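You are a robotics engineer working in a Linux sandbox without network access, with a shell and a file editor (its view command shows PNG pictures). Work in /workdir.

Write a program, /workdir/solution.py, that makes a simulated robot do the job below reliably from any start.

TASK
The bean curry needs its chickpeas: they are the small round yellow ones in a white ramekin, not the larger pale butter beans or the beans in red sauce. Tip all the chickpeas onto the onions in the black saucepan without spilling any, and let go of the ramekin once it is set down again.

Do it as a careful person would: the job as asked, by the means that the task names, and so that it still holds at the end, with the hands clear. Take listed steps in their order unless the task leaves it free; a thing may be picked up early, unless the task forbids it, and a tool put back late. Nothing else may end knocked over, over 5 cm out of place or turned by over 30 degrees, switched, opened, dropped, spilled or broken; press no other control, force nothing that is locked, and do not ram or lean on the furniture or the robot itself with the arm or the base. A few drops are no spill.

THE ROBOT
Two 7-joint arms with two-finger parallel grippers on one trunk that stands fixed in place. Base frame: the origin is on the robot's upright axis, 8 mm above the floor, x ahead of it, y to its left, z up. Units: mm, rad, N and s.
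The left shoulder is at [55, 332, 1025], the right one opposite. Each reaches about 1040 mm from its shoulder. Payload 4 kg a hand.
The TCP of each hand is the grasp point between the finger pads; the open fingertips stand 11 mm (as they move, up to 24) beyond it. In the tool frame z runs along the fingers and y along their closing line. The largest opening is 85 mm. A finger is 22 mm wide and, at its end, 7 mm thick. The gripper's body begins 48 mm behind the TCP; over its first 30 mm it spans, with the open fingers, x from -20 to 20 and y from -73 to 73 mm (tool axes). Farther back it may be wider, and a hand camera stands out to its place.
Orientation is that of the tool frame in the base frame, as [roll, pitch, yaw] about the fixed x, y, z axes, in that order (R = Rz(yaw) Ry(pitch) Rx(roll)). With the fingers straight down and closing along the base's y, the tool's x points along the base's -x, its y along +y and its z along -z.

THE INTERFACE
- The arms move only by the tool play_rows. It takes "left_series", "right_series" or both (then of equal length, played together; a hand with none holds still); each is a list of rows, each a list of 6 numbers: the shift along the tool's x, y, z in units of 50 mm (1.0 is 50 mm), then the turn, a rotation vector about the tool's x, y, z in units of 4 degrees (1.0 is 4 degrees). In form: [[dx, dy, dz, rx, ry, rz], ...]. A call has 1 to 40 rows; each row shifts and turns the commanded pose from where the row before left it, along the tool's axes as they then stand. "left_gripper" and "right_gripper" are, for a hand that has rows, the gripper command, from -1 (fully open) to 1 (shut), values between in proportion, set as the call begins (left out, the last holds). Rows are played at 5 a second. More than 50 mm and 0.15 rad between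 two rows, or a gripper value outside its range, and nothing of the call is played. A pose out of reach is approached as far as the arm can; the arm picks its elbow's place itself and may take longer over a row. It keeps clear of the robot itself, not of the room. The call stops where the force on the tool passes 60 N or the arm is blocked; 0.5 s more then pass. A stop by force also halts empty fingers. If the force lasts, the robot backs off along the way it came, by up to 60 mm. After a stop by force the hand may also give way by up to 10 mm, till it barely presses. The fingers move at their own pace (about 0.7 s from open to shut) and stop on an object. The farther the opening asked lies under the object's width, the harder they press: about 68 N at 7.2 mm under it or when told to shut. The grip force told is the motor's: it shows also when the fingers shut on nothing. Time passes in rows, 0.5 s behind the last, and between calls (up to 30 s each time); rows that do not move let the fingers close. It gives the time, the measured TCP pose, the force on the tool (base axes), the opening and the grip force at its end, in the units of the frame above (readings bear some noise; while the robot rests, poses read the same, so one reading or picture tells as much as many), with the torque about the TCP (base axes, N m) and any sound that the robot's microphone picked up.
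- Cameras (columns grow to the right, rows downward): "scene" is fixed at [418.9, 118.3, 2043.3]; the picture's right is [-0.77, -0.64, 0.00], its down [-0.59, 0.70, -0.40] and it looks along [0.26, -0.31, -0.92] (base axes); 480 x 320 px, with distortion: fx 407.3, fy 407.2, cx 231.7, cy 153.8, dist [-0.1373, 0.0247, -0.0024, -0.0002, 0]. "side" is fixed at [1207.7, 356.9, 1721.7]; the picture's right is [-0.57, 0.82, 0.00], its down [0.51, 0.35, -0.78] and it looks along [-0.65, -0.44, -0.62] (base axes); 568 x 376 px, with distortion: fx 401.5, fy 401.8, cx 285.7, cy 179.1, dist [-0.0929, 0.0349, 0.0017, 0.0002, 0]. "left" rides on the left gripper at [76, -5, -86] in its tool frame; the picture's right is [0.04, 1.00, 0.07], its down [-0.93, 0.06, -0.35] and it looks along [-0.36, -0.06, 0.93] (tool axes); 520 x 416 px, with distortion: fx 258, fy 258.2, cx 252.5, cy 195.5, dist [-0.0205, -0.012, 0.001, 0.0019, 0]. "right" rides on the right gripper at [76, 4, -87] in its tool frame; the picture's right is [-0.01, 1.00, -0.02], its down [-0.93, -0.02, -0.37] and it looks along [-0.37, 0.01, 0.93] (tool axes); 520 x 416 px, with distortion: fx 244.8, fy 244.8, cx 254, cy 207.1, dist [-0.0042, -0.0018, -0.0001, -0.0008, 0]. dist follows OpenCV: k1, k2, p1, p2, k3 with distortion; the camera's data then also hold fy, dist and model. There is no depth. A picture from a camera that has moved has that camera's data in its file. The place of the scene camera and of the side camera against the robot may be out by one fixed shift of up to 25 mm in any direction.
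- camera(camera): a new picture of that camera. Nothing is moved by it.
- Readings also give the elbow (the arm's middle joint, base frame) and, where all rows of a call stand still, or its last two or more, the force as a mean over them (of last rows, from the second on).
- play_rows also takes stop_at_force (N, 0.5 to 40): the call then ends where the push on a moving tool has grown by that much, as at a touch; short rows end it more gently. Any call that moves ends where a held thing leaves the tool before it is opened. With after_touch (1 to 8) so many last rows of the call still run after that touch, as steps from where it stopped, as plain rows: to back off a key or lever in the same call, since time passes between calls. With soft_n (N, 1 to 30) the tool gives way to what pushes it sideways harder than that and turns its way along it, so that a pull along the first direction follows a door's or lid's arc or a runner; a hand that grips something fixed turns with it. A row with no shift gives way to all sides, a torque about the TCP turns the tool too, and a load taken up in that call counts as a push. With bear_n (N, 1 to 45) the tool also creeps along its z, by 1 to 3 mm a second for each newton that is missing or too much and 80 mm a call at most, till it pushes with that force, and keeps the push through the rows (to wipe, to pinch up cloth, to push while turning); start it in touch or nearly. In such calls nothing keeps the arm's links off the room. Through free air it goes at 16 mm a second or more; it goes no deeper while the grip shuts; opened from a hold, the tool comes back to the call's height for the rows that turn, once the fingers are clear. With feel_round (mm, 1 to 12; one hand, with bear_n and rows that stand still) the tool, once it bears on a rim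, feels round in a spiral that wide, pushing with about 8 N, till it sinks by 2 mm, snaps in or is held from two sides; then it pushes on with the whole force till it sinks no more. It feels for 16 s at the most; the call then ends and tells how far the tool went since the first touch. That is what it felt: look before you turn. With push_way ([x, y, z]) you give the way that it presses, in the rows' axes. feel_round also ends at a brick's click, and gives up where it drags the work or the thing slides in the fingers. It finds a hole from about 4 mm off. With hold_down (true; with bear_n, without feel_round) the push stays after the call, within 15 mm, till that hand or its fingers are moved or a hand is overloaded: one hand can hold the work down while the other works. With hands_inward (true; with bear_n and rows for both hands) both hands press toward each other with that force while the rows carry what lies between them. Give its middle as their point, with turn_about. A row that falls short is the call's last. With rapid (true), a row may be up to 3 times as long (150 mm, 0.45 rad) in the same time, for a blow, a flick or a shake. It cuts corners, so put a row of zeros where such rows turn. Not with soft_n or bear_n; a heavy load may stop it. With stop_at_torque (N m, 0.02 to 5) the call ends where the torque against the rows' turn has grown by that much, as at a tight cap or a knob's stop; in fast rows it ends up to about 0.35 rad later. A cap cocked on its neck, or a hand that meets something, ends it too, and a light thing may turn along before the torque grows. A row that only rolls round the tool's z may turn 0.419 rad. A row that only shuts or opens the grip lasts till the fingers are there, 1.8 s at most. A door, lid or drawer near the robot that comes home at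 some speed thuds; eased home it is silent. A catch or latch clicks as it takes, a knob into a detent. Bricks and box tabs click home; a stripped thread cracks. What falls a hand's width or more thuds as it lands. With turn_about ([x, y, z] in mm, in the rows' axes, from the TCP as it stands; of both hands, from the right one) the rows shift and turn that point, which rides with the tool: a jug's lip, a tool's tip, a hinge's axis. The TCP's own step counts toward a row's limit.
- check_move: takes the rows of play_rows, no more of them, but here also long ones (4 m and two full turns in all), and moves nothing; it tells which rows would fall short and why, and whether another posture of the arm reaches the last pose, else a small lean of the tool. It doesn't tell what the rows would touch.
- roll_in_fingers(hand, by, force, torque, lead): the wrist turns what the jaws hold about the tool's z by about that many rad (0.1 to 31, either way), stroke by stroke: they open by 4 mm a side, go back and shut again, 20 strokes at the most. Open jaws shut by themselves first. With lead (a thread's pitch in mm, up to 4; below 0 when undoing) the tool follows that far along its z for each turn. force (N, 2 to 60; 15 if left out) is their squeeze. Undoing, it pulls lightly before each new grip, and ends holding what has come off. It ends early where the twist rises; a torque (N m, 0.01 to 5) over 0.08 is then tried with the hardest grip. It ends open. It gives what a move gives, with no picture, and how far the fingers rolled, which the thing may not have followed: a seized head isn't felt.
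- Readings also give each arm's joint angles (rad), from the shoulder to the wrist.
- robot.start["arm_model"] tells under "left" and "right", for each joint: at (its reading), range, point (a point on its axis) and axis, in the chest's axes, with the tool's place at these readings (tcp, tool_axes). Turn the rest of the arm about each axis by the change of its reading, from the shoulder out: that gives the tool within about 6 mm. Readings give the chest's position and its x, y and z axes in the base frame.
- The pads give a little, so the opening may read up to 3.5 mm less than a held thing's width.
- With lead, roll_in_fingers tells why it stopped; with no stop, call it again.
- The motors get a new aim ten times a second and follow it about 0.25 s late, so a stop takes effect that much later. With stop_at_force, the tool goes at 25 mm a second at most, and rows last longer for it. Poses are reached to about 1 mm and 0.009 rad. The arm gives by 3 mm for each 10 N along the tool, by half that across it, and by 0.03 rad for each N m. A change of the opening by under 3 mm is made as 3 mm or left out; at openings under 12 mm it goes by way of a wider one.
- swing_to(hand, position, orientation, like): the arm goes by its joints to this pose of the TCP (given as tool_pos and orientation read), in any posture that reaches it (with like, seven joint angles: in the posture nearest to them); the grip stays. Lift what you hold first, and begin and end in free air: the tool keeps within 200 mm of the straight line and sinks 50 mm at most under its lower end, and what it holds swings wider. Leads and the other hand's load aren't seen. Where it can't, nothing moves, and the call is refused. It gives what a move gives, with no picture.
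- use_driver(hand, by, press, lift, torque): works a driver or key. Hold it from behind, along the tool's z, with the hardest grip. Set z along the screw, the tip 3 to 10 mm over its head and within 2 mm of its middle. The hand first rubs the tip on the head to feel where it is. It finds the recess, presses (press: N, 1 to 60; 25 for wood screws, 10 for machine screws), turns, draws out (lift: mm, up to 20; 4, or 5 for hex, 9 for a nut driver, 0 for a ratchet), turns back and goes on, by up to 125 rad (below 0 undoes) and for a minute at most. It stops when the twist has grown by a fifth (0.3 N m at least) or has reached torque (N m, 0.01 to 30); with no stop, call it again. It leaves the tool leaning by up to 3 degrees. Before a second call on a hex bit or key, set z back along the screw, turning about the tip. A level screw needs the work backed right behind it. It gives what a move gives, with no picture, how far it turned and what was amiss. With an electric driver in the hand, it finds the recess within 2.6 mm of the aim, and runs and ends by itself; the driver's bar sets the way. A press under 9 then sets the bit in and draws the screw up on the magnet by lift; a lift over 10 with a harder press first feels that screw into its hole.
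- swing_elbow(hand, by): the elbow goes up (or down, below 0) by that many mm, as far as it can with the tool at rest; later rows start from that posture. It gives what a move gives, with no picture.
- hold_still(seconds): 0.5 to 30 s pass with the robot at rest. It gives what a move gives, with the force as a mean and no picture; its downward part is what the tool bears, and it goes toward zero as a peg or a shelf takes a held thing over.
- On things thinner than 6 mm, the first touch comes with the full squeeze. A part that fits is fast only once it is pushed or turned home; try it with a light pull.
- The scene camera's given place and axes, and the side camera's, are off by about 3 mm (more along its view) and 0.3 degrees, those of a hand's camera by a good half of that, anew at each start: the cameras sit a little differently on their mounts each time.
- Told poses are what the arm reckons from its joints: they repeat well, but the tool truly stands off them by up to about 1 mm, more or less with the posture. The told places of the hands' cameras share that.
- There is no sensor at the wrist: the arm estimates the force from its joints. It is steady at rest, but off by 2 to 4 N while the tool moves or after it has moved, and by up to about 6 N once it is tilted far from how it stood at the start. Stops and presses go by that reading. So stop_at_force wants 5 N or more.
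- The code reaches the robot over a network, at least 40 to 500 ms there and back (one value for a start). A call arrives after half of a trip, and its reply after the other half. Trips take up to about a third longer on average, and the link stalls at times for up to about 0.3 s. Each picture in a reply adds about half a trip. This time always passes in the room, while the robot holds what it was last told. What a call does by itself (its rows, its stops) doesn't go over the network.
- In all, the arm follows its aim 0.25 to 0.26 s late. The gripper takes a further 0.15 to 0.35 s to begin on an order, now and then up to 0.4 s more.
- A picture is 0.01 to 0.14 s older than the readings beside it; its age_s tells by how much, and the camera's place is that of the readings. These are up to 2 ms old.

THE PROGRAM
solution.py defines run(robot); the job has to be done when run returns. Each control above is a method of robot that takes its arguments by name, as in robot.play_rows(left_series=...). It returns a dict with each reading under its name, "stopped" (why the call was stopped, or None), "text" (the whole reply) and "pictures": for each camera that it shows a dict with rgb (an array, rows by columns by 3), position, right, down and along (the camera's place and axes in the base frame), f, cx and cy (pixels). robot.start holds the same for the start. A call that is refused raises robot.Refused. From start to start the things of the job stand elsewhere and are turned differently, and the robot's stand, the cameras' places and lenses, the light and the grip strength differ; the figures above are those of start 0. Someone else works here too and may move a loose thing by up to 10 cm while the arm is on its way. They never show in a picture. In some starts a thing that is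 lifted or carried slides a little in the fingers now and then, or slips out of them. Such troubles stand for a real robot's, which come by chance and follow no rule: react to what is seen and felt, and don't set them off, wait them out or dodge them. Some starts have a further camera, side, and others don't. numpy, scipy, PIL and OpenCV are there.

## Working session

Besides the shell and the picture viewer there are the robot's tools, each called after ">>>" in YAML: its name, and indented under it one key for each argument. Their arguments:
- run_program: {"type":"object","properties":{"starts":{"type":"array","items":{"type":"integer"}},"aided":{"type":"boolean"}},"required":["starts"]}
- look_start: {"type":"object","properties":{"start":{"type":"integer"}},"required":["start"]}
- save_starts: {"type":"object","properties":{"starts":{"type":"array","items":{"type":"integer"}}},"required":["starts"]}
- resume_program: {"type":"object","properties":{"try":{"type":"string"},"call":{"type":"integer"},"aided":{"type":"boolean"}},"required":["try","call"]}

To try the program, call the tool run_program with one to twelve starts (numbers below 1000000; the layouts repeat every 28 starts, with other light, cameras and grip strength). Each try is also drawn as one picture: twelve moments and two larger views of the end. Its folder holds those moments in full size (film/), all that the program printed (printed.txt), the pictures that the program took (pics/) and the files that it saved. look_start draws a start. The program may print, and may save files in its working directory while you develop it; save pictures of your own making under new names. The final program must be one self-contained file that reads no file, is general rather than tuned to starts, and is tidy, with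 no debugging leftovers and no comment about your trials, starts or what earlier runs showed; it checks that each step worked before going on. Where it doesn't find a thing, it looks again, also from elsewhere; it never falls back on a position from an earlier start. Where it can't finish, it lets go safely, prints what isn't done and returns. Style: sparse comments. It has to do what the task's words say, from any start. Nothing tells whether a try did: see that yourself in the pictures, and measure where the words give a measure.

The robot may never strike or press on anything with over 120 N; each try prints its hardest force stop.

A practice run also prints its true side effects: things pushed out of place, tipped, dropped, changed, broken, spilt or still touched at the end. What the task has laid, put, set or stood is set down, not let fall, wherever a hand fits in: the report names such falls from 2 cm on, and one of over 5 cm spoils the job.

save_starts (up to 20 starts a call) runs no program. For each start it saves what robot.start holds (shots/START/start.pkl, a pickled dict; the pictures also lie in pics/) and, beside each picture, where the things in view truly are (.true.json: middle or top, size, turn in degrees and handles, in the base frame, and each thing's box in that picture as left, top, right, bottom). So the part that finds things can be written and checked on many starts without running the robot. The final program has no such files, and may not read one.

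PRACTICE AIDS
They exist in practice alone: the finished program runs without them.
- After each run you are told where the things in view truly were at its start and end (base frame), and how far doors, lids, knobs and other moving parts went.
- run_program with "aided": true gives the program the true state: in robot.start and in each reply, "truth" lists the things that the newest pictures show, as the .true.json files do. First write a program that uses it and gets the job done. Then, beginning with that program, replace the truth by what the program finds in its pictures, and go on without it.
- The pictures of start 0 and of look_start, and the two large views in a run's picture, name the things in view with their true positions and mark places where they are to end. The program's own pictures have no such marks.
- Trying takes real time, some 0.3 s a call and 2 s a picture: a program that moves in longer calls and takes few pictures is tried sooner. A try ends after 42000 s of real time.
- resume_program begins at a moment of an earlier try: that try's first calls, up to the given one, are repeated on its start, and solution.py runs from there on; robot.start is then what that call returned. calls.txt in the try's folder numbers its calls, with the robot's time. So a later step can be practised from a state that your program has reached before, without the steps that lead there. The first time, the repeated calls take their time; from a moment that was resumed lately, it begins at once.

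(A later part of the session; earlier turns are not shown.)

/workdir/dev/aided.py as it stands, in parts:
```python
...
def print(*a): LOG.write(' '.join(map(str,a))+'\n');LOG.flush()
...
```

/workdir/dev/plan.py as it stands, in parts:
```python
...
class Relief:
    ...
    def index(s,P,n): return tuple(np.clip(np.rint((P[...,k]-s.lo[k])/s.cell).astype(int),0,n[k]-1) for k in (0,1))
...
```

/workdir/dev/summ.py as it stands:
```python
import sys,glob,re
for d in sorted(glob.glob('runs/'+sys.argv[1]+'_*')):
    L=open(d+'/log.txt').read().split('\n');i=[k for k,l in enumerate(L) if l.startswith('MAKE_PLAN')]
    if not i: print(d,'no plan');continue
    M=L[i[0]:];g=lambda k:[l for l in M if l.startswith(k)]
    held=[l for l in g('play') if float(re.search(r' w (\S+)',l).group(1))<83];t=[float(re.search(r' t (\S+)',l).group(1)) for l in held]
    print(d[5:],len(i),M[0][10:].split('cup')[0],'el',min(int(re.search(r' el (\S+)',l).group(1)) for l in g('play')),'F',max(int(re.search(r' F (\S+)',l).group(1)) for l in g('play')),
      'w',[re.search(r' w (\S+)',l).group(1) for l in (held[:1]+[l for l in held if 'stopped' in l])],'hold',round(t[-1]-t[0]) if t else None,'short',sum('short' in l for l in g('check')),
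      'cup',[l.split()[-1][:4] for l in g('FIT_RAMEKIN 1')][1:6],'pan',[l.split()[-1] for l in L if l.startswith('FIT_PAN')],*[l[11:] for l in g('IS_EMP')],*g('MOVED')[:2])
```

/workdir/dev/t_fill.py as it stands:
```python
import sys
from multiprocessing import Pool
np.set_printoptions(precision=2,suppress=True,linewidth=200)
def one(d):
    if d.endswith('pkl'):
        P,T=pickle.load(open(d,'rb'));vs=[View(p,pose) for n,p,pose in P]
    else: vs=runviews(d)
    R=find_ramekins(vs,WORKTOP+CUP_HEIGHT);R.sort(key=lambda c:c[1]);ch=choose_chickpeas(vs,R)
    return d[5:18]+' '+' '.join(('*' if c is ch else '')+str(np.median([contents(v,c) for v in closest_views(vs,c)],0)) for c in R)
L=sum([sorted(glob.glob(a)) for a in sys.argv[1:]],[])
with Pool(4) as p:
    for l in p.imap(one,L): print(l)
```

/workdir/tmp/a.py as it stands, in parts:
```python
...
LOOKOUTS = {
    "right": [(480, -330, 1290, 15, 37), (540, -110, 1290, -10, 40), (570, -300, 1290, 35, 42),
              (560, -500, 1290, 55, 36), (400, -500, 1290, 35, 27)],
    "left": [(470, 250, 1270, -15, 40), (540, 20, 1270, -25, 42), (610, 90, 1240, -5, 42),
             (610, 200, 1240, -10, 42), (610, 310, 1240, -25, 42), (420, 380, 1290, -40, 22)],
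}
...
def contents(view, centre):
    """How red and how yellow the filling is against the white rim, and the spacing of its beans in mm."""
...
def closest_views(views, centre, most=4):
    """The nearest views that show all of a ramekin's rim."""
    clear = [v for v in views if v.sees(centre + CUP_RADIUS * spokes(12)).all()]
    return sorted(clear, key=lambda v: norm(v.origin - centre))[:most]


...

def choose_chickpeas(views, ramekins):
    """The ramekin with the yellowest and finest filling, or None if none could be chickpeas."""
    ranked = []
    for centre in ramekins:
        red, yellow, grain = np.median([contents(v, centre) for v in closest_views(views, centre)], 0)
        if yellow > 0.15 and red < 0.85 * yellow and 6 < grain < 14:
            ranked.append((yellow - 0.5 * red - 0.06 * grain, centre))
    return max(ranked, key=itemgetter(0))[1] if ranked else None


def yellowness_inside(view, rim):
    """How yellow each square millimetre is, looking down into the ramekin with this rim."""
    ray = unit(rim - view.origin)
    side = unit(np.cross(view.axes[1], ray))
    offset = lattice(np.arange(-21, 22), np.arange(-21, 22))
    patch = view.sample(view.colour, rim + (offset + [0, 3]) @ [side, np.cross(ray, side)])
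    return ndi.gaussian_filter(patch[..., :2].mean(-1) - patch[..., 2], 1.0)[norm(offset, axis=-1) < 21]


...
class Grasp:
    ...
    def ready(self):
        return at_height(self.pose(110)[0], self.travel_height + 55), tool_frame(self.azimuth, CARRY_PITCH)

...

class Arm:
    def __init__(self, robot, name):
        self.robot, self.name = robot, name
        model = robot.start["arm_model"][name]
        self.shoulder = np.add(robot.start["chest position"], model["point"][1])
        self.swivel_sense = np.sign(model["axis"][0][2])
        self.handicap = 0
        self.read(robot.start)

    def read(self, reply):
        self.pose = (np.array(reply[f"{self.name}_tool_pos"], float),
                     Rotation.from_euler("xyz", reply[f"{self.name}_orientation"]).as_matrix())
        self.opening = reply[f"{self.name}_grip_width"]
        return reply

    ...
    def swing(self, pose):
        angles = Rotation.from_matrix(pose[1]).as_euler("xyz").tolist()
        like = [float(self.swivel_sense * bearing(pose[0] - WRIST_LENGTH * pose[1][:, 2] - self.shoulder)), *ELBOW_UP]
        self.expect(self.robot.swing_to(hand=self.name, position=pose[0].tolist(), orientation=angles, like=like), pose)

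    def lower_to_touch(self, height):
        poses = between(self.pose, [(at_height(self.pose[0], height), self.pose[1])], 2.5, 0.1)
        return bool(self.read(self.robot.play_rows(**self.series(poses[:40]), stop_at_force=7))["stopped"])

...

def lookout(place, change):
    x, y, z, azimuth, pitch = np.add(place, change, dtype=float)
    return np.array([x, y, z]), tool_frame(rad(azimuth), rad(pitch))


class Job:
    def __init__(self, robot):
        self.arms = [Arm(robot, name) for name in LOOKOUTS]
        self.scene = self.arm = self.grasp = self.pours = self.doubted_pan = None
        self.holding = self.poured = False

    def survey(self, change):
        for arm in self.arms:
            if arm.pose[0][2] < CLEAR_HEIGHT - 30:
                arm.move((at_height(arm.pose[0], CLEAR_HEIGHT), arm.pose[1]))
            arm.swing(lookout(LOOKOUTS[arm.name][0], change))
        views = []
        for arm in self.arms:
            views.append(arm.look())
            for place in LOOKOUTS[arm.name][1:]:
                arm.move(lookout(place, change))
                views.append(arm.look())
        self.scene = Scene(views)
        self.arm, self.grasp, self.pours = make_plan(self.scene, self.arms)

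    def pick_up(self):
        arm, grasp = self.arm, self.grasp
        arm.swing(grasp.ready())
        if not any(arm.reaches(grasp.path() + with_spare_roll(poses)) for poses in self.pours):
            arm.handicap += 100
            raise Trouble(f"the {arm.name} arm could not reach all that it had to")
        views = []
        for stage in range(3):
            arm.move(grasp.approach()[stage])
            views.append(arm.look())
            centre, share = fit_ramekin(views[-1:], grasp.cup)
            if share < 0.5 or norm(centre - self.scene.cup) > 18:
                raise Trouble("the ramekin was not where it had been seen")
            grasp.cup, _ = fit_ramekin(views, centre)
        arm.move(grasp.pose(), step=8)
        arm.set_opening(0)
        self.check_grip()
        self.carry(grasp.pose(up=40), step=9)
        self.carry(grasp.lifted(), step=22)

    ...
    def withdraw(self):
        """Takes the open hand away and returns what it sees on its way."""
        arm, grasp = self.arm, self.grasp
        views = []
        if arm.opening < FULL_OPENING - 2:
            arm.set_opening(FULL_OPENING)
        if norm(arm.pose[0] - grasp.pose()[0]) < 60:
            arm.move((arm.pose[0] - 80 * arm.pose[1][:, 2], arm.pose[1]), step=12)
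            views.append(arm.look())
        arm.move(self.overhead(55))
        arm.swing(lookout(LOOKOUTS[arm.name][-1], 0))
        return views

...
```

```bash
cd /workdir && python - <<'E'
import re
s=open('src/c_cup.py').read()
a=s.index("def choose_chickpeas");b=s.index("def yellowness_inside")
s=s[:a]+'''def choose_chickpeas(views, ramekins):
    """The ramekin with the yellowest and finest filling; with no butter beans to compare, it must be plainly fine."""
    fillings = [np.median([contents(v, centre) for v in closest_views(views, centre)], 0) for centre in ramekins]
    ranked = []
    for centre, (red, yellow, grain) in zip(ramekins, fillings):
        compared = sum(abs(r - red) < 0.09 and y > 0.15 for r, y, _ in fillings) > 1
        reddest, coarsest = (0.85, 14) if compared else (0.6, 10.7)
        if yellow > 0.15 and red < reddest * yellow and 6 < grain < coarsest:
            ranked.append((yellow - red - 0.06 * grain, centre))
    return max(ranked, key=itemgetter(0))[1] if ranked else None


'''+s[b:]
open('src/c_cup.py','w').write(s)

s=open('src/h_job.py').read()
a=s.index("def lookout(");b=s.index("class Job")
lk=s[a:b];s=s[:a]+s[b:]
s=s.replace("            arm.swing(lookout(LOOKOUTS[arm.name][0], change))\n","            arm.swing_home(change)\n")
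s=s.replace("        arm.swing(grasp.ready())\n","        arm.swing_home()\n        arm.swing(grasp.ready())\n")
s=s.replace("        arm.swing(lookout(LOOKOUTS[arm.name][-1], 0))\n","        arm.swing_home()\n")
open('src/h_job.py','w').write(s)
s=open('src/g_arm.py').read()
s=s.replace("class Arm:",lk+"class Arm:")
s=s.replace("    def lower_to_touch","""    def swing_home(self, change=0):
        self.swing(lookout(LOOKOUTS[self.name][0], change))

    def lower_to_touch""")
open('src/g_arm.py','w').write(s)
E
cat src/[a-h]_*.py dev/data.py dev/t_fill.py > tmp/a.py && timeout 550 python tmp/a.py 'runs/*/survey.pkl' 'runs/00[789]_*' | grep -c '\*\['; cat src/[a-h]_*.py dev/wrap.py > solution.py && python -c "import solution"
```

```text
26
```

>>> run_program:
  starts: [116,117,118,119,122,125,126,127,129,131,132,133]

```text
start 116: the program ran to its end; ended at 126 s after 56 calls; force stops 0; side effects: none; picture: runs/010_start116/film.png
truly, at the start (base frame, mm): chickpea ramekin middle [784.0, -23.0, 923.0], turned 10.0 degrees; black saucepan middle [643.0, -315.0, 1010.0], turned 95.0 degrees; wooden spoon middle [655.0, -337.0, 1026.0], turned -127.0 degrees; small glass bowl middle [549.0, 215.0, 912.0], turned -52.0 degrees; large burner cap middle [641.0, -217.0, 919.0], turned 38.0 degrees; large burner crown middle [641.0, -217.0, 909.0], turned -93.0 degrees; baked bean ramekin middle [663.0, 222.0, 923.0], turned -102.0 degrees; kitchen scale tare button middle [423.0, 655.0, 913.0], slid to -0.0 (shut 0.0, open 2.0); dishwasher start button middle [321.0, 553.0, 765.0], slid to -0.0 (shut 0.0, open 2.0); front right ring knob middle [617.0, -614.0, 912.0], turned to 0.0 degrees (shut 0.0, open 160.0); narrow pan support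 middle [744.0, -467.0, 917.0], turned -93.0 degrees; white side plate middle [612.0, 32.0, 903.0], turned -97.0 degrees
truly, at the end (base frame, mm): chickpea ramekin middle [785.0, -25.0, 923.0], turned 4.0 degrees; black saucepan middle [643.0, -315.0, 1010.0], turned 95.0 degrees; wooden spoon middle [655.0, -337.0, 1026.0], turned -127.0 degrees; large burner cap middle [641.0, -217.0, 919.0], turned 38.0 degrees; large burner crown middle [641.0, -217.0, 909.0], turned -93.0 degrees; small glass bowl middle [549.0, 215.0, 912.0], turned -52.0 degrees
truly, parts that move: kitchen scale tare button slides from 0 (shut) to 2 (open) mm: -0 at the start, -0 to -0 on the way, -0 at the end; dishwasher start button slides from 0 (shut) to 2 (open) mm: -0 at the start, -0 to -0 on the way, -0 at the end; front right ring knob turns from 0 (shut) to 160 (open) degrees: 0 at the start, 0 to 0 on the way, 0 at the end; front left ring knob turns from 0 (shut) to 160 (open) degrees: 0 at the start, 0 to 0 on the way, 0 at the end; back left ring knob turns from 0 (shut) to 160 (open) degrees: 0 at the start, 0 to 0 on the way, 0 at the end; pepper mill head turns from 0 (shut) to 360 (open) degrees: -0 at the start, -0 to -0 on the way, -0 at the end; kettle lid turns from 0 (shut) to 82 (open) degrees: -0 at the start, -0 to -0 on the way, -0 at the end; back right ring knob turns from 0 (shut) to 160 (open) degrees: 0 at the start, 0 to 0 on the way, 0 at the end
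Done: the chickpeas are in the saucepan and the ramekin is back in its place.

start 117: the program ran to its end; ended at 143 s after 55 calls; force stops 0; side effects: none; picture: runs/010_start117/film.png
truly, at the start (base frame, mm): chickpea ramekin middle [852.0, 6.0, 927.0], turned 160.0 degrees; black saucepan middle [639.0, -294.0, 1014.0], turned -31.0 degrees; wooden spoon middle [615.0, -291.0, 1031.0], turned 107.0 degrees; small burner cap middle [631.0, -446.0, 922.0], turned -95.0 degrees; small burner crown middle [631.0, -446.0, 914.0], turned -95.0 degrees; large burner cap middle [654.0, -192.0, 924.0], turned 36.0 degrees; large burner crown middle [654.0, -192.0, 914.0], turned -95.0 degrees; small glass bowl middle [603.0, 263.0, 917.0], turned -136.0 degrees; narrow pan support middle [747.0, -446.0, 922.0], turned -95.0 degrees; front right ring knob middle [615.0, -588.0, 916.0], turned to 0.0 degrees (shut 0.0, open 160.0); wide pan support middle [769.0, -202.0, 922.0], turned -95.0 degrees; front left ring knob middle [674.0, -593.0, 916.0], turned to 0.0 degrees (shut 0.0, open 160.0); baked bean ramekin middle [710.0, 274.0, 927.0], turned -88.0 degrees; back left ring knob middle [731.0, -598.0, 916.0], turned to 0.0 degrees (shut 0.0, open 160.0); cutlery drawer middle [673.0, -256.0, 763.0], slid to 0.0 (shut 0.0, open 380.0); kitchen scale tare button middle [469.0, 688.0, 917.0], slid to -0.0 (shut 0.0, open 2.0)
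truly, at the end (base frame, mm): chickpea ramekin middle [853.0, 7.0, 927.0], turned 160.0 degrees; black saucepan middle [639.0, -294.0, 1014.0], turned -31.0 degrees; small glass bowl middle [603.0, 263.0, 917.0], turned -136.0 degrees; wooden spoon middle [615.0, -291.0, 1030.0], turned 107.0 degrees; baked bean ramekin middle [710.0, 274.0, 927.0], turned -88.0 degrees; small burner cap middle [631.0, -446.0, 922.0], turned -95.0 degrees; front right ring knob middle [615.0, -588.0, 916.0], turned to 0.0 degrees (shut 0.0, open 160.0); small burner crown middle [631.0, -446.0, 914.0], turned -95.0 degrees; white side plate middle [636.0, 57.0, 908.0], turned -97.0 degrees
truly, parts that move: front right ring knob turns from 0 (shut) to 160 (open) degrees: 0 at the start, 0 to 0 on the way, 0 at the end; front left ring knob turns from 0 (shut) to 160 (open) degrees: 0 at the start, 0 to 0 on the way, 0 at the end; back left ring knob turns from 0 (shut) to 160 (open) degrees: 0 at the start, 0 to 0 on the way, 0 at the end; cutlery drawer slides from 0 (shut) to 380 (open) mm: 0 at the start, 0 to 0 on the way, 0 at the end; kitchen scale tare button slides from 0 (shut) to 2 (open) mm: -0 at the start, -0 to -0 on the way, -0 at the end; dishwasher start button slides from 0 (shut) to 2 (open) mm: -0 at the start, -0 to -0 on the way, -0 at the end; back right ring knob turns from 0 (shut) to 160 (open) degrees: 0 at the start, 0 to 0 on the way, 0 at the end; pepper mill head turns from 0 (shut) to 360 (open) degrees: -0 at the start, -0 to -0 on the way, -0 at the end
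Done: the chickpeas are in the saucepan and the ramekin is back in its place.

start 118: the program ran to its end; ended at 120 s after 56 calls; force stops 0; side effects: none; picture: runs/010_start118/film.png
truly, at the start (base frame, mm): chickpea ramekin middle [861.0, 203.0, 928.0], turned -35.0 degrees; black saucepan middle [765.0, -163.0, 1015.0], turned -61.0 degrees; small glass bowl middle [588.0, 325.0, 917.0], turned -69.0 degrees; wooden spoon middle [745.0, -147.0, 1031.0], turned 76.0 degrees; small burner cap middle [789.0, -318.0, 923.0], turned -83.0 degrees; small burner crown middle [789.0, -318.0, 914.0], turned -83.0 degrees; baked bean ramekin middle [673.0, 388.0, 928.0], turned -110.0 degrees; front right ring knob middle [803.0, -460.0, 917.0], turned to 0.0 degrees (shut 0.0, open 160.0); white side plate middle [668.0, 170.0, 908.0], turned -83.0 degrees; large burner cap middle [759.0, -65.0, 924.0], turned 48.0 degrees; large burner crown middle [759.0, -65.0, 914.0], turned -83.0 degrees; front left ring knob middle [862.0, -453.0, 917.0], turned to 0.0 degrees (shut 0.0, open 160.0)
truly, at the end (base frame, mm): chickpea ramekin middle [866.0, 205.0, 928.0], turned -36.0 degrees; black saucepan middle [765.0, -163.0, 1015.0], turned -61.0 degrees; small glass bowl middle [588.0, 325.0, 917.0], turned -69.0 degrees; white side plate middle [668.0, 170.0, 908.0], turned -83.0 degrees; baked bean ramekin middle [673.0, 388.0, 928.0], turned -110.0 degrees
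truly, parts that move: front right ring knob turns from 0 (shut) to 160 (open) degrees: 0 at the start, 0 to 0 on the way, 0 at the end; front left ring knob turns from 0 (shut) to 160 (open) degrees: 0 at the start, 0 to 0 on the way, 0 at the end; pepper mill head turns from 0 (shut) to 360 (open) degrees: -0 at the start, -0 to -0 on the way, -0 at the end; kettle lid turns from 0 (shut) to 82 (open) degrees: -0 at the start, -0 to -0 on the way, -0 at the end; kettle switch turns from 0 (shut) to 14 (open) degrees: 0 at the start, 0 to 0 on the way, 0 at the end; cutlery drawer slides from 0 (shut) to 380 (open) mm: 0 at the start, 0 to 0 on the way, 0 at the end
Done: the chickpeas are in the saucepan and the ramekin is back in its place.

start 119: the program ran to its end; ended at 116 s after 57 calls; force stops 0; side effects: none; picture: runs/010_start119/film.png
truly, at the start (base frame, mm): chickpea ramekin middle [817.0, 65.0, 926.0], turned -67.0 degrees; black saucepan middle [701.0, -248.0, 1013.0], turned -74.0 degrees; wooden spoon middle [685.0, -228.0, 1029.0], turned 63.0 degrees; small glass bowl middle [629.0, 229.0, 915.0], turned -89.0 degrees; baked bean ramekin middle [678.0, 312.0, 926.0], turned -52.0 degrees; small burner cap middle [722.0, -409.0, 921.0], turned -89.0 degrees; small burner crown middle [722.0, -409.0, 913.0], turned -89.0 degrees; kitchen scale tare button middle [439.0, 701.0, 916.0], slid to -0.0 (shut 0.0, open 2.0); white side plate middle [652.0, 90.0, 907.0], turned -89.0 degrees; dishwasher start button middle [345.0, 592.0, 768.0], slid to -0.0 (shut 0.0, open 2.0); large burner crown middle [718.0, -154.0, 913.0], turned -89.0 degrees; butter bean ramekin middle [758.0, 227.0, 926.0], turned -108.0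 degrees
truly, at the end (base frame, mm): chickpea ramekin middle [813.0, 67.0, 926.0], turned -58.0 degrees; black saucepan middle [701.0, -248.0, 1013.0], turned -74.0 degrees; wooden spoon middle [685.0, -228.0, 1029.0], turned 63.0 degrees; small burner cap middle [722.0, -409.0, 921.0], turned -89.0 degrees
truly, parts that move: kitchen scale tare button slides from 0 (shut) to 2 (open) mm: -0 at the start, -0 to -0 on the way, -0 at the end; dishwasher start button slides from 0 (shut) to 2 (open) mm: -0 at the start, -0 to -0 on the way, -0 at the end; front right ring knob turns from 0 (shut) to 160 (open) degrees: 0 at the start, 0 to 0 on the way, 0 at the end; front left ring knob turns from 0 (shut) to 160 (open) degrees: 0 at the start, 0 to 0 on the way, 0 at the end; pepper mill head turns from 0 (shut) to 360 (open) degrees: -0 at the start, -0 to -0 on the way, -0 at the end; kettle lid turns from 0 (shut) to 82 (open) degrees: -0 at the start, -0 to -0 on the way, -0 at the end; cutlery drawer slides from 0 (shut) to 380 (open) mm: 0 at the start, 0 to 0 on the way, 0 at the end
Done: the chickpeas are in the saucepan and the ramekin is back in its place.

start 122: the program ran to its end; ended at 132 s after 56 calls; force stops 0; side effects: none; picture: runs/010_start122/film.png
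truly, at the start (base frame, mm): chickpea ramekin middle [810.0, -25.0, 922.0], turned -172.0 degrees; black saucepan middle [686.0, -313.0, 1009.0], turned -45.0 degrees; wooden spoon middle [663.0, -304.0, 1025.0], turned 93.0 degrees; small glass bowl middle [593.0, 200.0, 911.0], turned -110.0 degrees; large burner cap middle [677.0, -243.0, 918.0], turned 35.0 degrees; small burner cap middle [647.0, -496.0, 917.0], turned -97.0 degrees; small burner crown middle [647.0, -496.0, 908.0], turned -97.0 degrees; large burner crown middle [677.0, -243.0, 908.0], turned -97.0 degrees; kitchen scale tare button middle [515.0, 642.0, 912.0], slid to -0.0 (shut 0.0, open 2.0); baked bean ramekin middle [710.0, 227.0, 922.0], turned -104.0 degrees; dishwasher start button middle [406.0, 546.0, 764.0], slid to -0.0 (shut 0.0, open 2.0)
truly, at the end (base frame, mm): chickpea ramekin middle [806.0, -28.0, 922.0], turned -174.0 degrees; black saucepan middle [686.0, -313.0, 1009.0], turned -45.0 degrees; small glass bowl middle [593.0, 200.0, 911.0], turned -110.0 degrees; baked bean ramekin middle [710.0, 227.0, 922.0], turned -104.0 degrees; wooden spoon middle [663.0, -304.0, 1025.0], turned 93.0 degrees; small burner cap middle [647.0, -496.0, 917.0], turned -97.0 degrees
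truly, parts that move: kitchen scale tare button slides from 0 (shut) to 2 (open) mm: -0 at the start, -0 to -0 on the way, -0 at the end; dishwasher start button slides from 0 (shut) to 2 (open) mm: -0 at the start, -0 to -0 on the way, -0 at the end; front right ring knob turns from 0 (shut) to 160 (open) degrees: 0 at the start, 0 to 0 on the way, 0 at the end; front left ring knob turns from 0 (shut) to 160 (open) degrees: 0 at the start, 0 to 0 on the way, 0 at the end; back left ring knob turns from 0 (shut) to 160 (open) degrees: 0 at the start, 0 to 0 on the way, 0 at the end; pepper mill head turns from 0 (shut) to 360 (open) degrees: -0 at the start, -0 to -0 on the way, -0 at the end; kettle lid turns from 0 (shut) to 82 (open) degrees: -0 at the start, -0 to -0 on the way, -0 at the end; cutlery drawer slides from 0 (shut) to 380 (open) mm: 0 at the start, 0 to 0 on the way, 0 at the end
Done: the chickpeas are in the saucepan and the ramekin is back in its place.

start 125: the program ran to its end; ended at 121 s after 55 calls; force stops 0; side effects: none; picture: runs/010_start125/film.png
truly, at the start (base frame, mm): chickpea ramekin middle [863.0, 48.0, 929.0], turned -104.0 degrees; black saucepan middle [682.0, -253.0, 1016.0], turned -164.0 degrees; small glass bowl middle [638.0, 243.0, 918.0], turned -123.0 degrees; wooden spoon middle [701.0, -237.0, 1032.0], turned -27.0 degrees; small burner cap middle [678.0, -420.0, 924.0], turned -95.0 degrees; small burner crown middle [678.0, -420.0, 916.0], turned -95.0 degrees; large burner cap middle [703.0, -166.0, 925.0], turned 36.0 degrees; front right ring knob middle [662.0, -562.0, 918.0], turned to 0.0 degrees (shut 0.0, open 160.0); large burner crown middle [703.0, -166.0, 916.0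], turned -95.0 degrees; white side plate middle [663.0, 83.0, 910.0], turned -95.0 degrees
truly, at the end (base frame, mm): chickpea ramekin middle [863.0, 47.0, 929.0], turned -104.0 degrees; black saucepan middle [682.0, -253.0, 1016.0], turned -164.0 degrees; wooden spoon middle [701.0, -236.0, 1032.0], turned -27.0 degrees; small burner cap middle [678.0, -420.0, 924.0], turned -95.0 degrees; small burner crown middle [678.0, -420.0, 916.0], turned -95.0 degrees
truly, parts that move: front right ring knob turns from 0 (shut) to 160 (open) degrees: 0 at the start, 0 to 0 on the way, 0 at the end; front left ring knob turns from 0 (shut) to 160 (open) degrees: 0 at the start, 0 to 0 on the way, 0 at the end; back left ring knob turns from 0 (shut) to 160 (open) degrees: 0 at the start, 0 to 0 on the way, 0 at the end; pepper mill head turns from 0 (shut) to 360 (open) degrees: -0 at the start, -0 to -0 on the way, -0 at the end; kettle lid turns from 0 (shut) to 82 (open) degrees: -0 at the start, -0 to -0 on the way, -0 at the end; cutlery drawer slides from 0 (shut) to 380 (open) mm: 0 at the start, 0 to 0 on the way, 0 at the end
Done: the chickpeas are in the saucepan and the ramekin is back in its place.

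start 126: the program ran to its end; ended at 114 s after 55 calls; force stops 0; side effects: none; picture: runs/010_start126/film.png
truly, at the start (base frame, mm): chickpea ramekin middle [840.0, -1.0, 933.0], turned 126.0 degrees; black saucepan middle [692.0, -276.0, 1020.0], turned -54.0 degrees; wooden spoon middle [671.0, -264.0, 1036.0], turned 84.0 degrees; small glass bowl middle [595.0, 179.0, 922.0], turned -64.0 degrees; small burner cap middle [668.0, -457.0, 928.0], turned -96.0 degrees; small burner crown middle [668.0, -457.0, 919.0], turned -96.0 degrees; baked bean ramekin middle [701.0, 229.0, 933.0], turned -149.0 degrees; large burner cap middle [698.0, -204.0, 929.0], turned 35.0 degrees; large burner crown middle [698.0, -204.0, 919.0], turned -96.0 degrees; kitchen scale tare button middle [534.0, 680.0, 923.0], slid to -0.0 (shut 0.0, open 2.0); front right ring knob middle [649.0, -599.0, 922.0], turned to 0.0 degrees (shut 0.0, open 160.0); dishwasher start button middle [426.0, 584.0, 775.0], slid to -0.0 (shut 0.0, open 2.0)
truly, at the end (base frame, mm): chickpea ramekin middle [843.0, 2.0, 933.0], turned 127.0 degrees; black saucepan middle [692.0, -276.0, 1020.0], turned -54.0 degrees; small glass bowl middle [595.0, 179.0, 922.0], turned -64.0 degrees; baked bean ramekin middle [701.0, 229.0, 933.0], turned -149.0 degrees; wooden spoon middle [671.0, -264.0, 1036.0], turned 84.0 degrees
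truly, parts that move: kitchen scale tare button slides from 0 (shut) to 2 (open) mm: -0 at the start, -0 to -0 on the way, -0 at the end; front right ring knob turns from 0 (shut) to 160 (open) degrees: 0 at the start, 0 to 0 on the way, 0 at the end; dishwasher start button slides from 0 (shut) to 2 (open) mm: -0 at the start, -0 to -0 on the way, -0 at the end; front left ring knob turns from 0 (shut) to 160 (open) degrees: 0 at the start, 0 to 0 on the way, 0 at the end; back left ring knob turns from 0 (shut) to 160 (open) degrees: 0 at the start, 0 to 0 on the way, 0 at the end; pepper mill head turns from 0 (shut) to 360 (open) degrees: -0 at the start, -0 to -0 on the way, -0 at the end; kettle lid turns from 0 (shut) to 82 (open) degrees: -0 at the start, -0 to -0 on the way, -0 at the end; cutlery drawer slides from 0 (shut) to 380 (open) mm: 38.6 at the start, 38.6 to 38.6 on the way, 38.6 at the end
Done: the chickpeas are in the saucepan and the ramekin is back in its place.

start 127: the program ran to its end; ended at 131 s after 56 calls; force stops 0; side effects: none; picture: runs/010_start127/film.png
truly, at the start (base frame, mm): chickpea ramekin middle [827.0, 88.0, 921.0], turned 33.0 degrees; black saucepan middle [664.0, -230.0, 1008.0], turned 46.0 degrees; wooden spoon middle [656.0, -253.0, 1024.0], turned -176.0 degrees; small glass bowl middle [587.0, 280.0, 910.0], turned -69.0 degrees; small burner cap middle [686.0, -395.0, 916.0], turned -93.0 degrees; small burner crown middle [686.0, -395.0, 908.0], turned -93.0 degrees; front right ring knob middle [676.0, -537.0, 910.0], turned to 0.0 degrees (shut 0.0, open 160.0); white side plate middle [650.0, 107.0, 902.0], turned -93.0 degrees; baked bean ramekin middle [743.0, 311.0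, 921.0], turned -103.0 degrees; large burner cap middle [699.0, -140.0, 917.0], turned 38.0 degrees; large burner crown middle [699.0, -140.0, 908.0], turned -93.0 degrees
truly, at the end (base frame, mm): chickpea ramekin middle [828.0, 90.0, 921.0], turned 30.0 degrees; black saucepan middle [664.0, -230.0, 1008.0], turned 46.0 degrees; small glass bowl middle [587.0, 280.0, 910.0], turned -69.0 degrees; hood light button middle [587.0, -459.0, 1632.0], slid to -0.0 (shut 0.0, open 2.0); white side plate middle [650.0, 107.0, 902.0], turned -93.0 degrees; wooden spoon middle [656.0, -253.0, 1024.0], turned -176.0 degrees; baked bean ramekin middle [743.0, 311.0, 921.0], turned -103.0 degrees
truly, parts that move: front right ring knob turns from 0 (shut) to 160 (open) degrees: 0 at the start, 0 to 0 on the way, 0 at the end; hood light button slides from 0 (shut) to 2 (open) mm: -0 at the start, -0 to -0 on the way, -0 at the end; front left ring knob turns from 0 (shut) to 160 (open) degrees: 0 at the start, 0 to 0 on the way, 0 at the end; back left ring knob turns from 0 (shut) to 160 (open) degrees: 0 at the start, 0 to 0 on the way, 0 at the end; pepper mill head turns from 0 (shut) to 360 (open) degrees: -0 at the start, -0 to -0 on the way, -0 at the end; kettle lid turns from 0 (shut) to 82 (open) degrees: -0 at the start, -0 to -0 on the way, -0 at the end; back right ring knob turns from 0 (shut) to 160 (open) degrees: 0 at the start, 0 to 0 on the way, 0 at the end; cutlery drawer slides from 0 (shut) to 380 (open) mm: 0 at the start, 0 to 0 on the way, 0 at the end
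Done: the chickpeas are in the saucepan and the ramekin is back in its place.

start 129: the program ran to its end; ended at 133 s after 56 calls; force stops 0; side effects: none; picture: runs/010_start129/film.png
truly, at the start (base frame, mm): chickpea ramekin middle [814.0, 137.0, 932.0], turned -23.0 degrees; black saucepan middle [705.0, -179.0, 1019.0], turned -18.0 degrees; wooden spoon middle [680.0, -181.0, 1036.0], turned 119.0 degrees; small burner cap middle [704.0, -359.0, 927.0], turned -89.0 degrees; small burner crown middle [704.0, -359.0, 919.0], turned -89.0 degrees; small glass bowl middle [611.0, 335.0, 922.0], turned -84.0 degrees; front right ring knob middle [703.0, -502.0, 921.0], turned to 0.0 degrees (shut 0.0, open 160.0); large burner cap middle [702.0, -104.0, 929.0], turned 42.0 degrees; white side plate middle [607.0, 150.0, 913.0], turned -96.0 degrees; large burner crown middle [702.0, -104.0, 919.0], turned -89.0 degrees; front left ring knob middle [762.0, -501.0, 921.0], turned to 0.0 degrees (shut 0.0, open 160.0); narrow pan support middle [820.0, -347.0, 927.0], turned -89.0 degrees; baked bean ramekin middle [700.0, 311.0, 932.0], turned -89.0 degrees; back left ring knob middle [819.0, -500.0, 921.0], turned to 0.0 degrees (shut 0.0, open 160.0); wide pan support middle [817.0, -102.0, 927.0], turned -89.0 degrees; utensil drawer middle [682.0, -518.0, 769.0], slid to 49.1 (shut 0.0, open 380.0)
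truly, at the end (base frame, mm): chickpea ramekin middle [817.0, 136.0, 932.0], turned -28.0 degrees; black saucepan middle [705.0, -179.0, 1019.0], turned -18.0 degrees; small glass bowl middle [611.0, 335.0, 922.0], turned -84.0 degrees; white side plate middle [607.0, 150.0, 913.0], turned -96.0 degrees; baked bean ramekin middle [700.0, 311.0, 932.0], turned -89.0 degrees
truly, parts that move: front right ring knob turns from 0 (shut) to 160 (open) degrees: 0 at the start, 0 to 0 on the way, 0 at the end; front left ring knob turns from 0 (shut) to 160 (open) degrees: 0 at the start, 0 to 0 on the way, 0 at the end; back left ring knob turns from 0 (shut) to 160 (open) degrees: 0 at the start, 0 to 0 on the way, 0 at the end; utensil drawer slides from 0 (shut) to 380 (open) mm: 49.1 at the start, 49.1 to 49.1 on the way, 49.1 at the end; pepper mill head turns from 0 (shut) to 360 (open) degrees: -0 at the start, -0 to -0 on the way, -0 at the end; kettle lid turns from 0 (shut) to 82 (open) degrees: -0 at the start, -0 to -0 on the way, -0 at the end; cutlery drawer slides from 0 (shut) to 380 (open) mm: 0 at the start, 0 to 0 on the way, 0 at the end
Done: the chickpeas are in the saucepan and the ramekin is back in its place.

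start 131: the program ran to its end; ended at 122 s after 56 calls; force stops 0; side effects: none; picture: runs/010_start131/film.png
truly, at the start (base frame, mm): chickpea ramekin middle [818.0, 77.0, 929.0], turned -5.0 degrees; black saucepan middle [736.0, -212.0, 1016.0], turned 8.0 degrees; small glass bowl middle [556.0, 271.0, 918.0], turned -51.0 degrees; baked bean ramekin middle [668.0, 319.0, 929.0], turned -74.0 degrees; wooden spoon middle [715.0, -225.0, 1032.0], turned 145.0 degrees; white side plate middle [648.0, 122.0, 909.0], turned -86.0 degrees; small burner cap middle [746.0, -372.0, 924.0], turned -86.0 degrees; small burner crown middle [746.0, -372.0, 915.0], turned -86.0 degrees; kitchen scale tare button middle [401.0, 720.0, 919.0], slid to -0.0 (shut 0.0, open 2.0)
truly, at the end (base frame, mm): chickpea ramekin middle [814.0, 78.0, 929.0], turned -5.0 degrees; black saucepan middle [736.0, -212.0, 1016.0], turned 8.0 degrees; wooden spoon middle [714.0, -225.0, 1032.0], turned 145.0 degrees; small glass bowl middle [556.0, 271.0, 918.0], turned -51.0 degrees; baked bean ramekin middle [668.0, 319.0, 929.0], turned -74.0 degrees
truly, parts that move: kitchen scale tare button slides from 0 (shut) to 2 (open) mm: -0 at the start, -0 to -0 on the way, -0 at the end; front right ring knob turns from 0 (shut) to 160 (open) degrees: 0 at the start, 0 to 0 on the way, 0 at the end; pepper mill head turns from 0 (shut) to 360 (open) degrees: -0 at the start, -0 to -0 on the way, -0 at the end; kettle lid turns from 0 (shut) to 82 (open) degrees: -0 at the start, -0 to -0 on the way, -0 at the end; cutlery drawer slides from 0 (shut) to 380 (open) mm: 0 at the start, 0 to 0 on the way, 0 at the end; front left ring knob turns from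 0 (shut) to 160 (open) degrees: 0 at the start, 0 to 0 on the way, 0 at the end; back left ring knob turns from 0 (shut) to 160 (open) degrees: 0 at the start, 0 to 0 on the way, 0 at the end; back right ring knob turns from 0 (shut) to 160 (open) degrees: 0 at the start, 0 to 0 on the way, 0 at the end
Done: the chickpeas are in the saucepan and the ramekin is back in its place.

start 132: the program ran to its end; ended at 121 s after 55 calls; force stops 0; side effects: none; picture: runs/010_start132/film.png
truly, at the start (base frame, mm): chickpea ramekin middle [767.0, 69.0, 935.0], turned -82.0 degrees; black saucepan middle [649.0, -222.0, 1022.0], turned 22.0 degrees; small glass bowl middle [561.0, 274.0, 925.0], turned -117.0 degrees; wooden spoon middle [631.0, -240.0, 1039.0], turned 159.0 degrees; baked bean ramekin middle [666.0, 312.0, 935.0], turned -73.0 degrees; small burner cap middle [685.0, -382.0, 930.0], turned -87.0 degrees; small burner crown middle [685.0, -382.0, 922.0], turned -87.0 degrees; white side plate middle [599.0, 114.0, 916.0], turned -87.0 degrees; large burner cap middle [673.0, -127.0, 932.0], turned 44.0 degrees; large burner crown middle [673.0, -127.0, 922.0], turned -87.0 degrees; front right ring knob middle [689.0, -524.0, 924.0], turned to 0.0 degrees (shut 0.0, open 160.0); butter bean ramekin middle [746.0, 231.0, 935.0], turned -101.0 degrees
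truly, at the end (base frame, mm): chickpea ramekin middle [768.0, 69.0, 935.0], turned -82.0 degrees; black saucepan middle [649.0, -222.0, 1022.0], turned 22.0 degrees; small glass bowl middle [561.0, 274.0, 925.0], turned -117.0 degrees; baked bean ramekin middle [666.0, 312.0, 935.0], turned -73.0 degrees; white side plate middle [599.0, 114.0, 916.0], turned -87.0 degrees; wooden spoon middle [631.0, -240.0, 1038.0], turned 159.0 degrees; butter bean ramekin middle [746.0, 231.0, 935.0], turned -101.0 degrees; pepper mill head middle [833.0, 214.0, 1012.0], turned to -0.0 degrees (shut 0.0, open 360.0)
truly, parts that move: front right ring knob turns from 0 (shut) to 160 (open) degrees: 0 at the start, 0 to 0 on the way, 0 at the end; pepper mill head turns from 0 (shut) to 360 (open) degrees: -0 at the start, -0 to -0 on the way, -0 at the end; front left ring knob turns from 0 (shut) to 160 (open) degrees: 0 at the start, 0 to 0 on the way, 0 at the end; back left ring knob turns from 0 (shut) to 160 (open) degrees: 0 at the start, 0 to 0 on the way, 0 at the end; kettle lid turns from 0 (shut) to 82 (open) degrees: -0 at the start, -0 to -0 on the way, -0 at the end; back right ring knob turns from 0 (shut) to 160 (open) degrees: 0 at the start, 0 to 0 on the way, 0 at the end; cutlery drawer slides from 0 (shut) to 380 (open) mm: 0 at the start, 0 to 0 on the way, 0 at the end
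Done: the chickpeas are in the saucepan and the ramekin is back in its place.

start 133: the program ran to its end; ended at 123 s after 57 calls; force stops 0; side effects: none; picture: runs/010_start133/film.png
truly, at the start (base frame, mm): chickpea ramekin middle [790.0, 11.0, 939.0], turned -109.0 degrees; black saucepan middle [645.0, -301.0, 1026.0], turned 47.0 degrees; wooden spoon middle [636.0, -325.0, 1042.0], turned -176.0 degrees; small glass bowl middle [588.0, 165.0, 928.0], turned -65.0 degrees; large burner cap middle [660.0, -230.0, 935.0], turned 36.0 degrees; large burner crown middle [660.0, -230.0, 926.0], turned -95.0 degrees; kitchen scale tare button middle [473.0, 649.0, 929.0], slid to -0.0 (shut 0.0, open 2.0); baked bean ramekin middle [687.0, 205.0, 939.0], turned -102.0 degrees; dishwasher start button middle [367.0, 551.0, 781.0], slid to -0.0 (shut 0.0, open 2.0); teaspoon middle [554.0, -361.0, 766.0], turned -5.0 degrees; teaspoon middle [550.0, -400.0, 766.0], turned -5.0 degrees; spoon middle [560.0, -287.0, 768.0], turned -5.0 degrees; cutlery drawer middle [608.0, -287.0, 775.0], slid to 71.7 (shut 0.0, open 380.0); front right ring knob middle [622.0, -626.0, 928.0], turned to 0.0 degrees (shut 0.0, open 160.0); fork middle [566.0, -216.0, 770.0], turned -5.0 degrees
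truly, at the end (base frame, mm): chickpea ramekin middle [792.0, 10.0, 939.0], turned -110.0 degrees; black saucepan middle [645.0, -301.0, 1026.0], turned 47.0 degrees; small glass bowl middle [588.0, 165.0, 928.0], turned -65.0 degrees; wooden spoon middle [636.0, -325.0, 1042.0], turned -176.0 degrees; baked bean ramekin middle [687.0, 205.0, 939.0], turned -102.0 degrees; small burner cap middle [637.0, -484.0, 934.0], turned -95.0 degrees; small burner crown middle [637.0, -484.0, 926.0], turned -95.0 degrees; front right ring knob middle [622.0, -626.0, 928.0], turned to 0.0 degrees (shut 0.0, open 160.0); white side plate middle [620.0, 19.0, 920.0], turned -95.0 degrees
truly, parts that move: kitchen scale tare button slides from 0 (shut) to 2 (open) mm: -0 at the start, -0 to -0 on the way, -0 at the end; dishwasher start button slides from 0 (shut) to 2 (open) mm: -0 at the start, -0 to -0 on the way, -0 at the end; cutlery drawer slides from 0 (shut) to 380 (open) mm: 71.7 at the start, 71.7 to 71.7 on the way, 71.7 at the end; front right ring knob turns from 0 (shut) to 160 (open) degrees: 0 at the start, 0 to 0 on the way, 0 at the end; front left ring knob turns from 0 (shut) to 160 (open) degrees: 0 at the start, 0 to 0 on the way, 0 at the end; back left ring knob turns from 0 (shut) to 160 (open) degrees: 0 at the start, 0 to 0 on the way, 0 at the end; pepper mill head turns from 0 (shut) to 360 (open) degrees: -0 at the start, -0 to -0 on the way, -0 at the end; kettle lid turns from 0 (shut) to 82 (open) degrees: -0 at the start, -0 to -0 on the way, -0 at the end
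Done: the chickpeas are in the saucepan and the ramekin is back in its place.
```

```bash
cd /workdir; python dev/summ.py 010; ls runs/010_start116 runs/010_start116/film; ls runs/010_start116/pics | tail -5
```

```text
010_start116 1 right az -18.0 pour az -8.0 [42.89 39.72 73.85]  el 1220 F 6 w ['79.4', '74.2'] hold 42 short 0 cup ['1.0', '0.88', '0.89', '0.90'] pan ['0.86', '0.97'] True [0.91 0.16 0.32]
010_start117 1 left az 5.0 pour az -49.0 [-43.66 -69.31  78.33]  el 1219 F 5 w ['78.0', '78.0'] hold 44 short 0 cup ['1.0', '1.0', '1.0', '1.0'] pan ['0.86', '0.55'] True [1.18 0.05 0.1 ]
010_start118 1 left az 11.0 pour az -32.0 [-20.71 -57.29  78.16]  el 1267 F 4 w ['79.4', '75.5'] hold 39 short 0 cup ['1.0', '1.0', '1.0', '0.98'] pan ['0.92', '1.0'] True [ 1.03 -0.01  0.09]
010_start119 1 right az -3.0 pour az 15.0 [ 2.15 72.8  77.86]  el 1209 F 3 w ['79.2', '73.6'] hold 39 short 0 cup ['1.0', '1.0', '0.93', '1.0'] pan ['0.89', '0.93'] True [0.72 0.07 0.24]
010_start122 1 left az -0.0 pour az -46.0 [-27.2  -55.07  74.78]  el 1244 F 5 w ['78.8', '75.5'] hold 45 short 0 cup ['1.0', '1.0', '1.0', '1.0'] pan ['0.94', '0.51'] True [1.07 0.06 0.12]
010_start125 1 right az 12.0 pour az 33.0 [ 52.27 -16.78  80.81]  el 1210 F 8 w ['79.2', '79.2'] hold 38 short 0 cup ['1.0', '0.96', '1.0', '1.0'] pan ['0.99', '1.0'] True [1.2  0.29 0.37]
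010_start126 1 left az -5.0 pour az -43.0 [-25.77 -55.72  75.53]  el 1260 F 4 w ['78.0', '78.0'] hold 36 short 0 cup ['1.0', '1.0', '1.0', '0.96'] pan ['0.96', '0.73'] True [ 0.74 -0.02  0.03]
010_start127 1 left az 25.0 pour az -49.0 [55.98 -4.88 66.14]  el 1204 F 4 w ['79.5', '77.7'] hold 43 short 0 cup ['1.0', '1.0', '1.0', '1.0'] pan ['0.87', '0.95'] True [0.98 0.2  0.33]
010_start129 1 left az 16.0 pour az -40.0 [-24.69 -71.14  74.7 ]  el 1254 F 4 w ['79.6', '76.0'] hold 43 short 0 cup ['1.0', '1.0', '1.0', '1.0'] pan ['0.89', '0.61'] True [1.02 0.01 0.04]
010_start131 1 right az 20.0 pour az 22.0 [ 33.66 -50.72  77.86]  el 1276 F 4 w ['78.8', '77.2'] hold 40 short 0 cup ['1.0', '1.0', '0.98', '1.0'] pan ['0.88', '0.95'] True [ 0.72 -0.01  0.07]
010_start132 1 left az -23.0 pour az -74.0 [ 42.82 -31.84  62.67]  el 1207 F 3 w ['78.0', '78.0'] hold 39 short 0 cup ['0.74', '0.80', '0.81', '0.82'] pan ['0.88', '0.95'] True [1.19 0.02 0.13]
010_start133 1 left az 17.0 pour az -53.0 [56.62 -6.7  70.57]  el 1224 F 7 w ['78.8', '73.7'] hold 43 short 0 cup ['1.0', '1.0', '1.0', '1.0'] pan ['0.95', '0.95'] True [0.88 0.13 0.22]
runs/010_start116:
calls.txt
film
film.png
log.txt
pics
pics.pkl
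printed.txt
solution.py

runs/010_start116/film:
00_0s.png
01_12s.png
02_28s.png
03_34s.png
04_56s.png
05_62s.png
06_76s.png
07_84s.png
08_101s.png
09_108s.png
10_126s.png
11_126s.png
050_right.png
059_right.json
059_right.png
068_right.json
068_right.png
```

```bash
cd /workdir && cat > dev/ends.py <<'E'
import sys,glob,cv2,numpy as np
ims=[]
for d in sorted(glob.glob('runs/'+sys.argv[1]+'_*')):
    F=sorted(glob.glob(d+'/film/*.png'));a=cv2.imread(F[0]);b=cv2.imread(F[-1]);H,W=b.shape[:2]
    x0,y0,w,h=int(W*.2),int(H*.25),int(W*.5),int(H*.55)
    im=cv2.resize(b[y0:y0+h,x0:x0+w],(480,350),interpolation=cv2.INTER_CUBIC);im=(255*(im/255.)**.75).astype(np.uint8)
    cv2.putText(im,d.split('start')[1],(5,20),0,.7,(255,255,255),2);ims.append(im)
print(b.shape)
while len(ims)%4: ims.append(ims[0]*0)
cv2.imwrite('tmp/ends.png',np.vstack([np.hstack(ims[i:i+4]) for i in range(0,len(ims),4)]))
E
python dev/ends.py 010
```

```text
(400, 640, 3)
```

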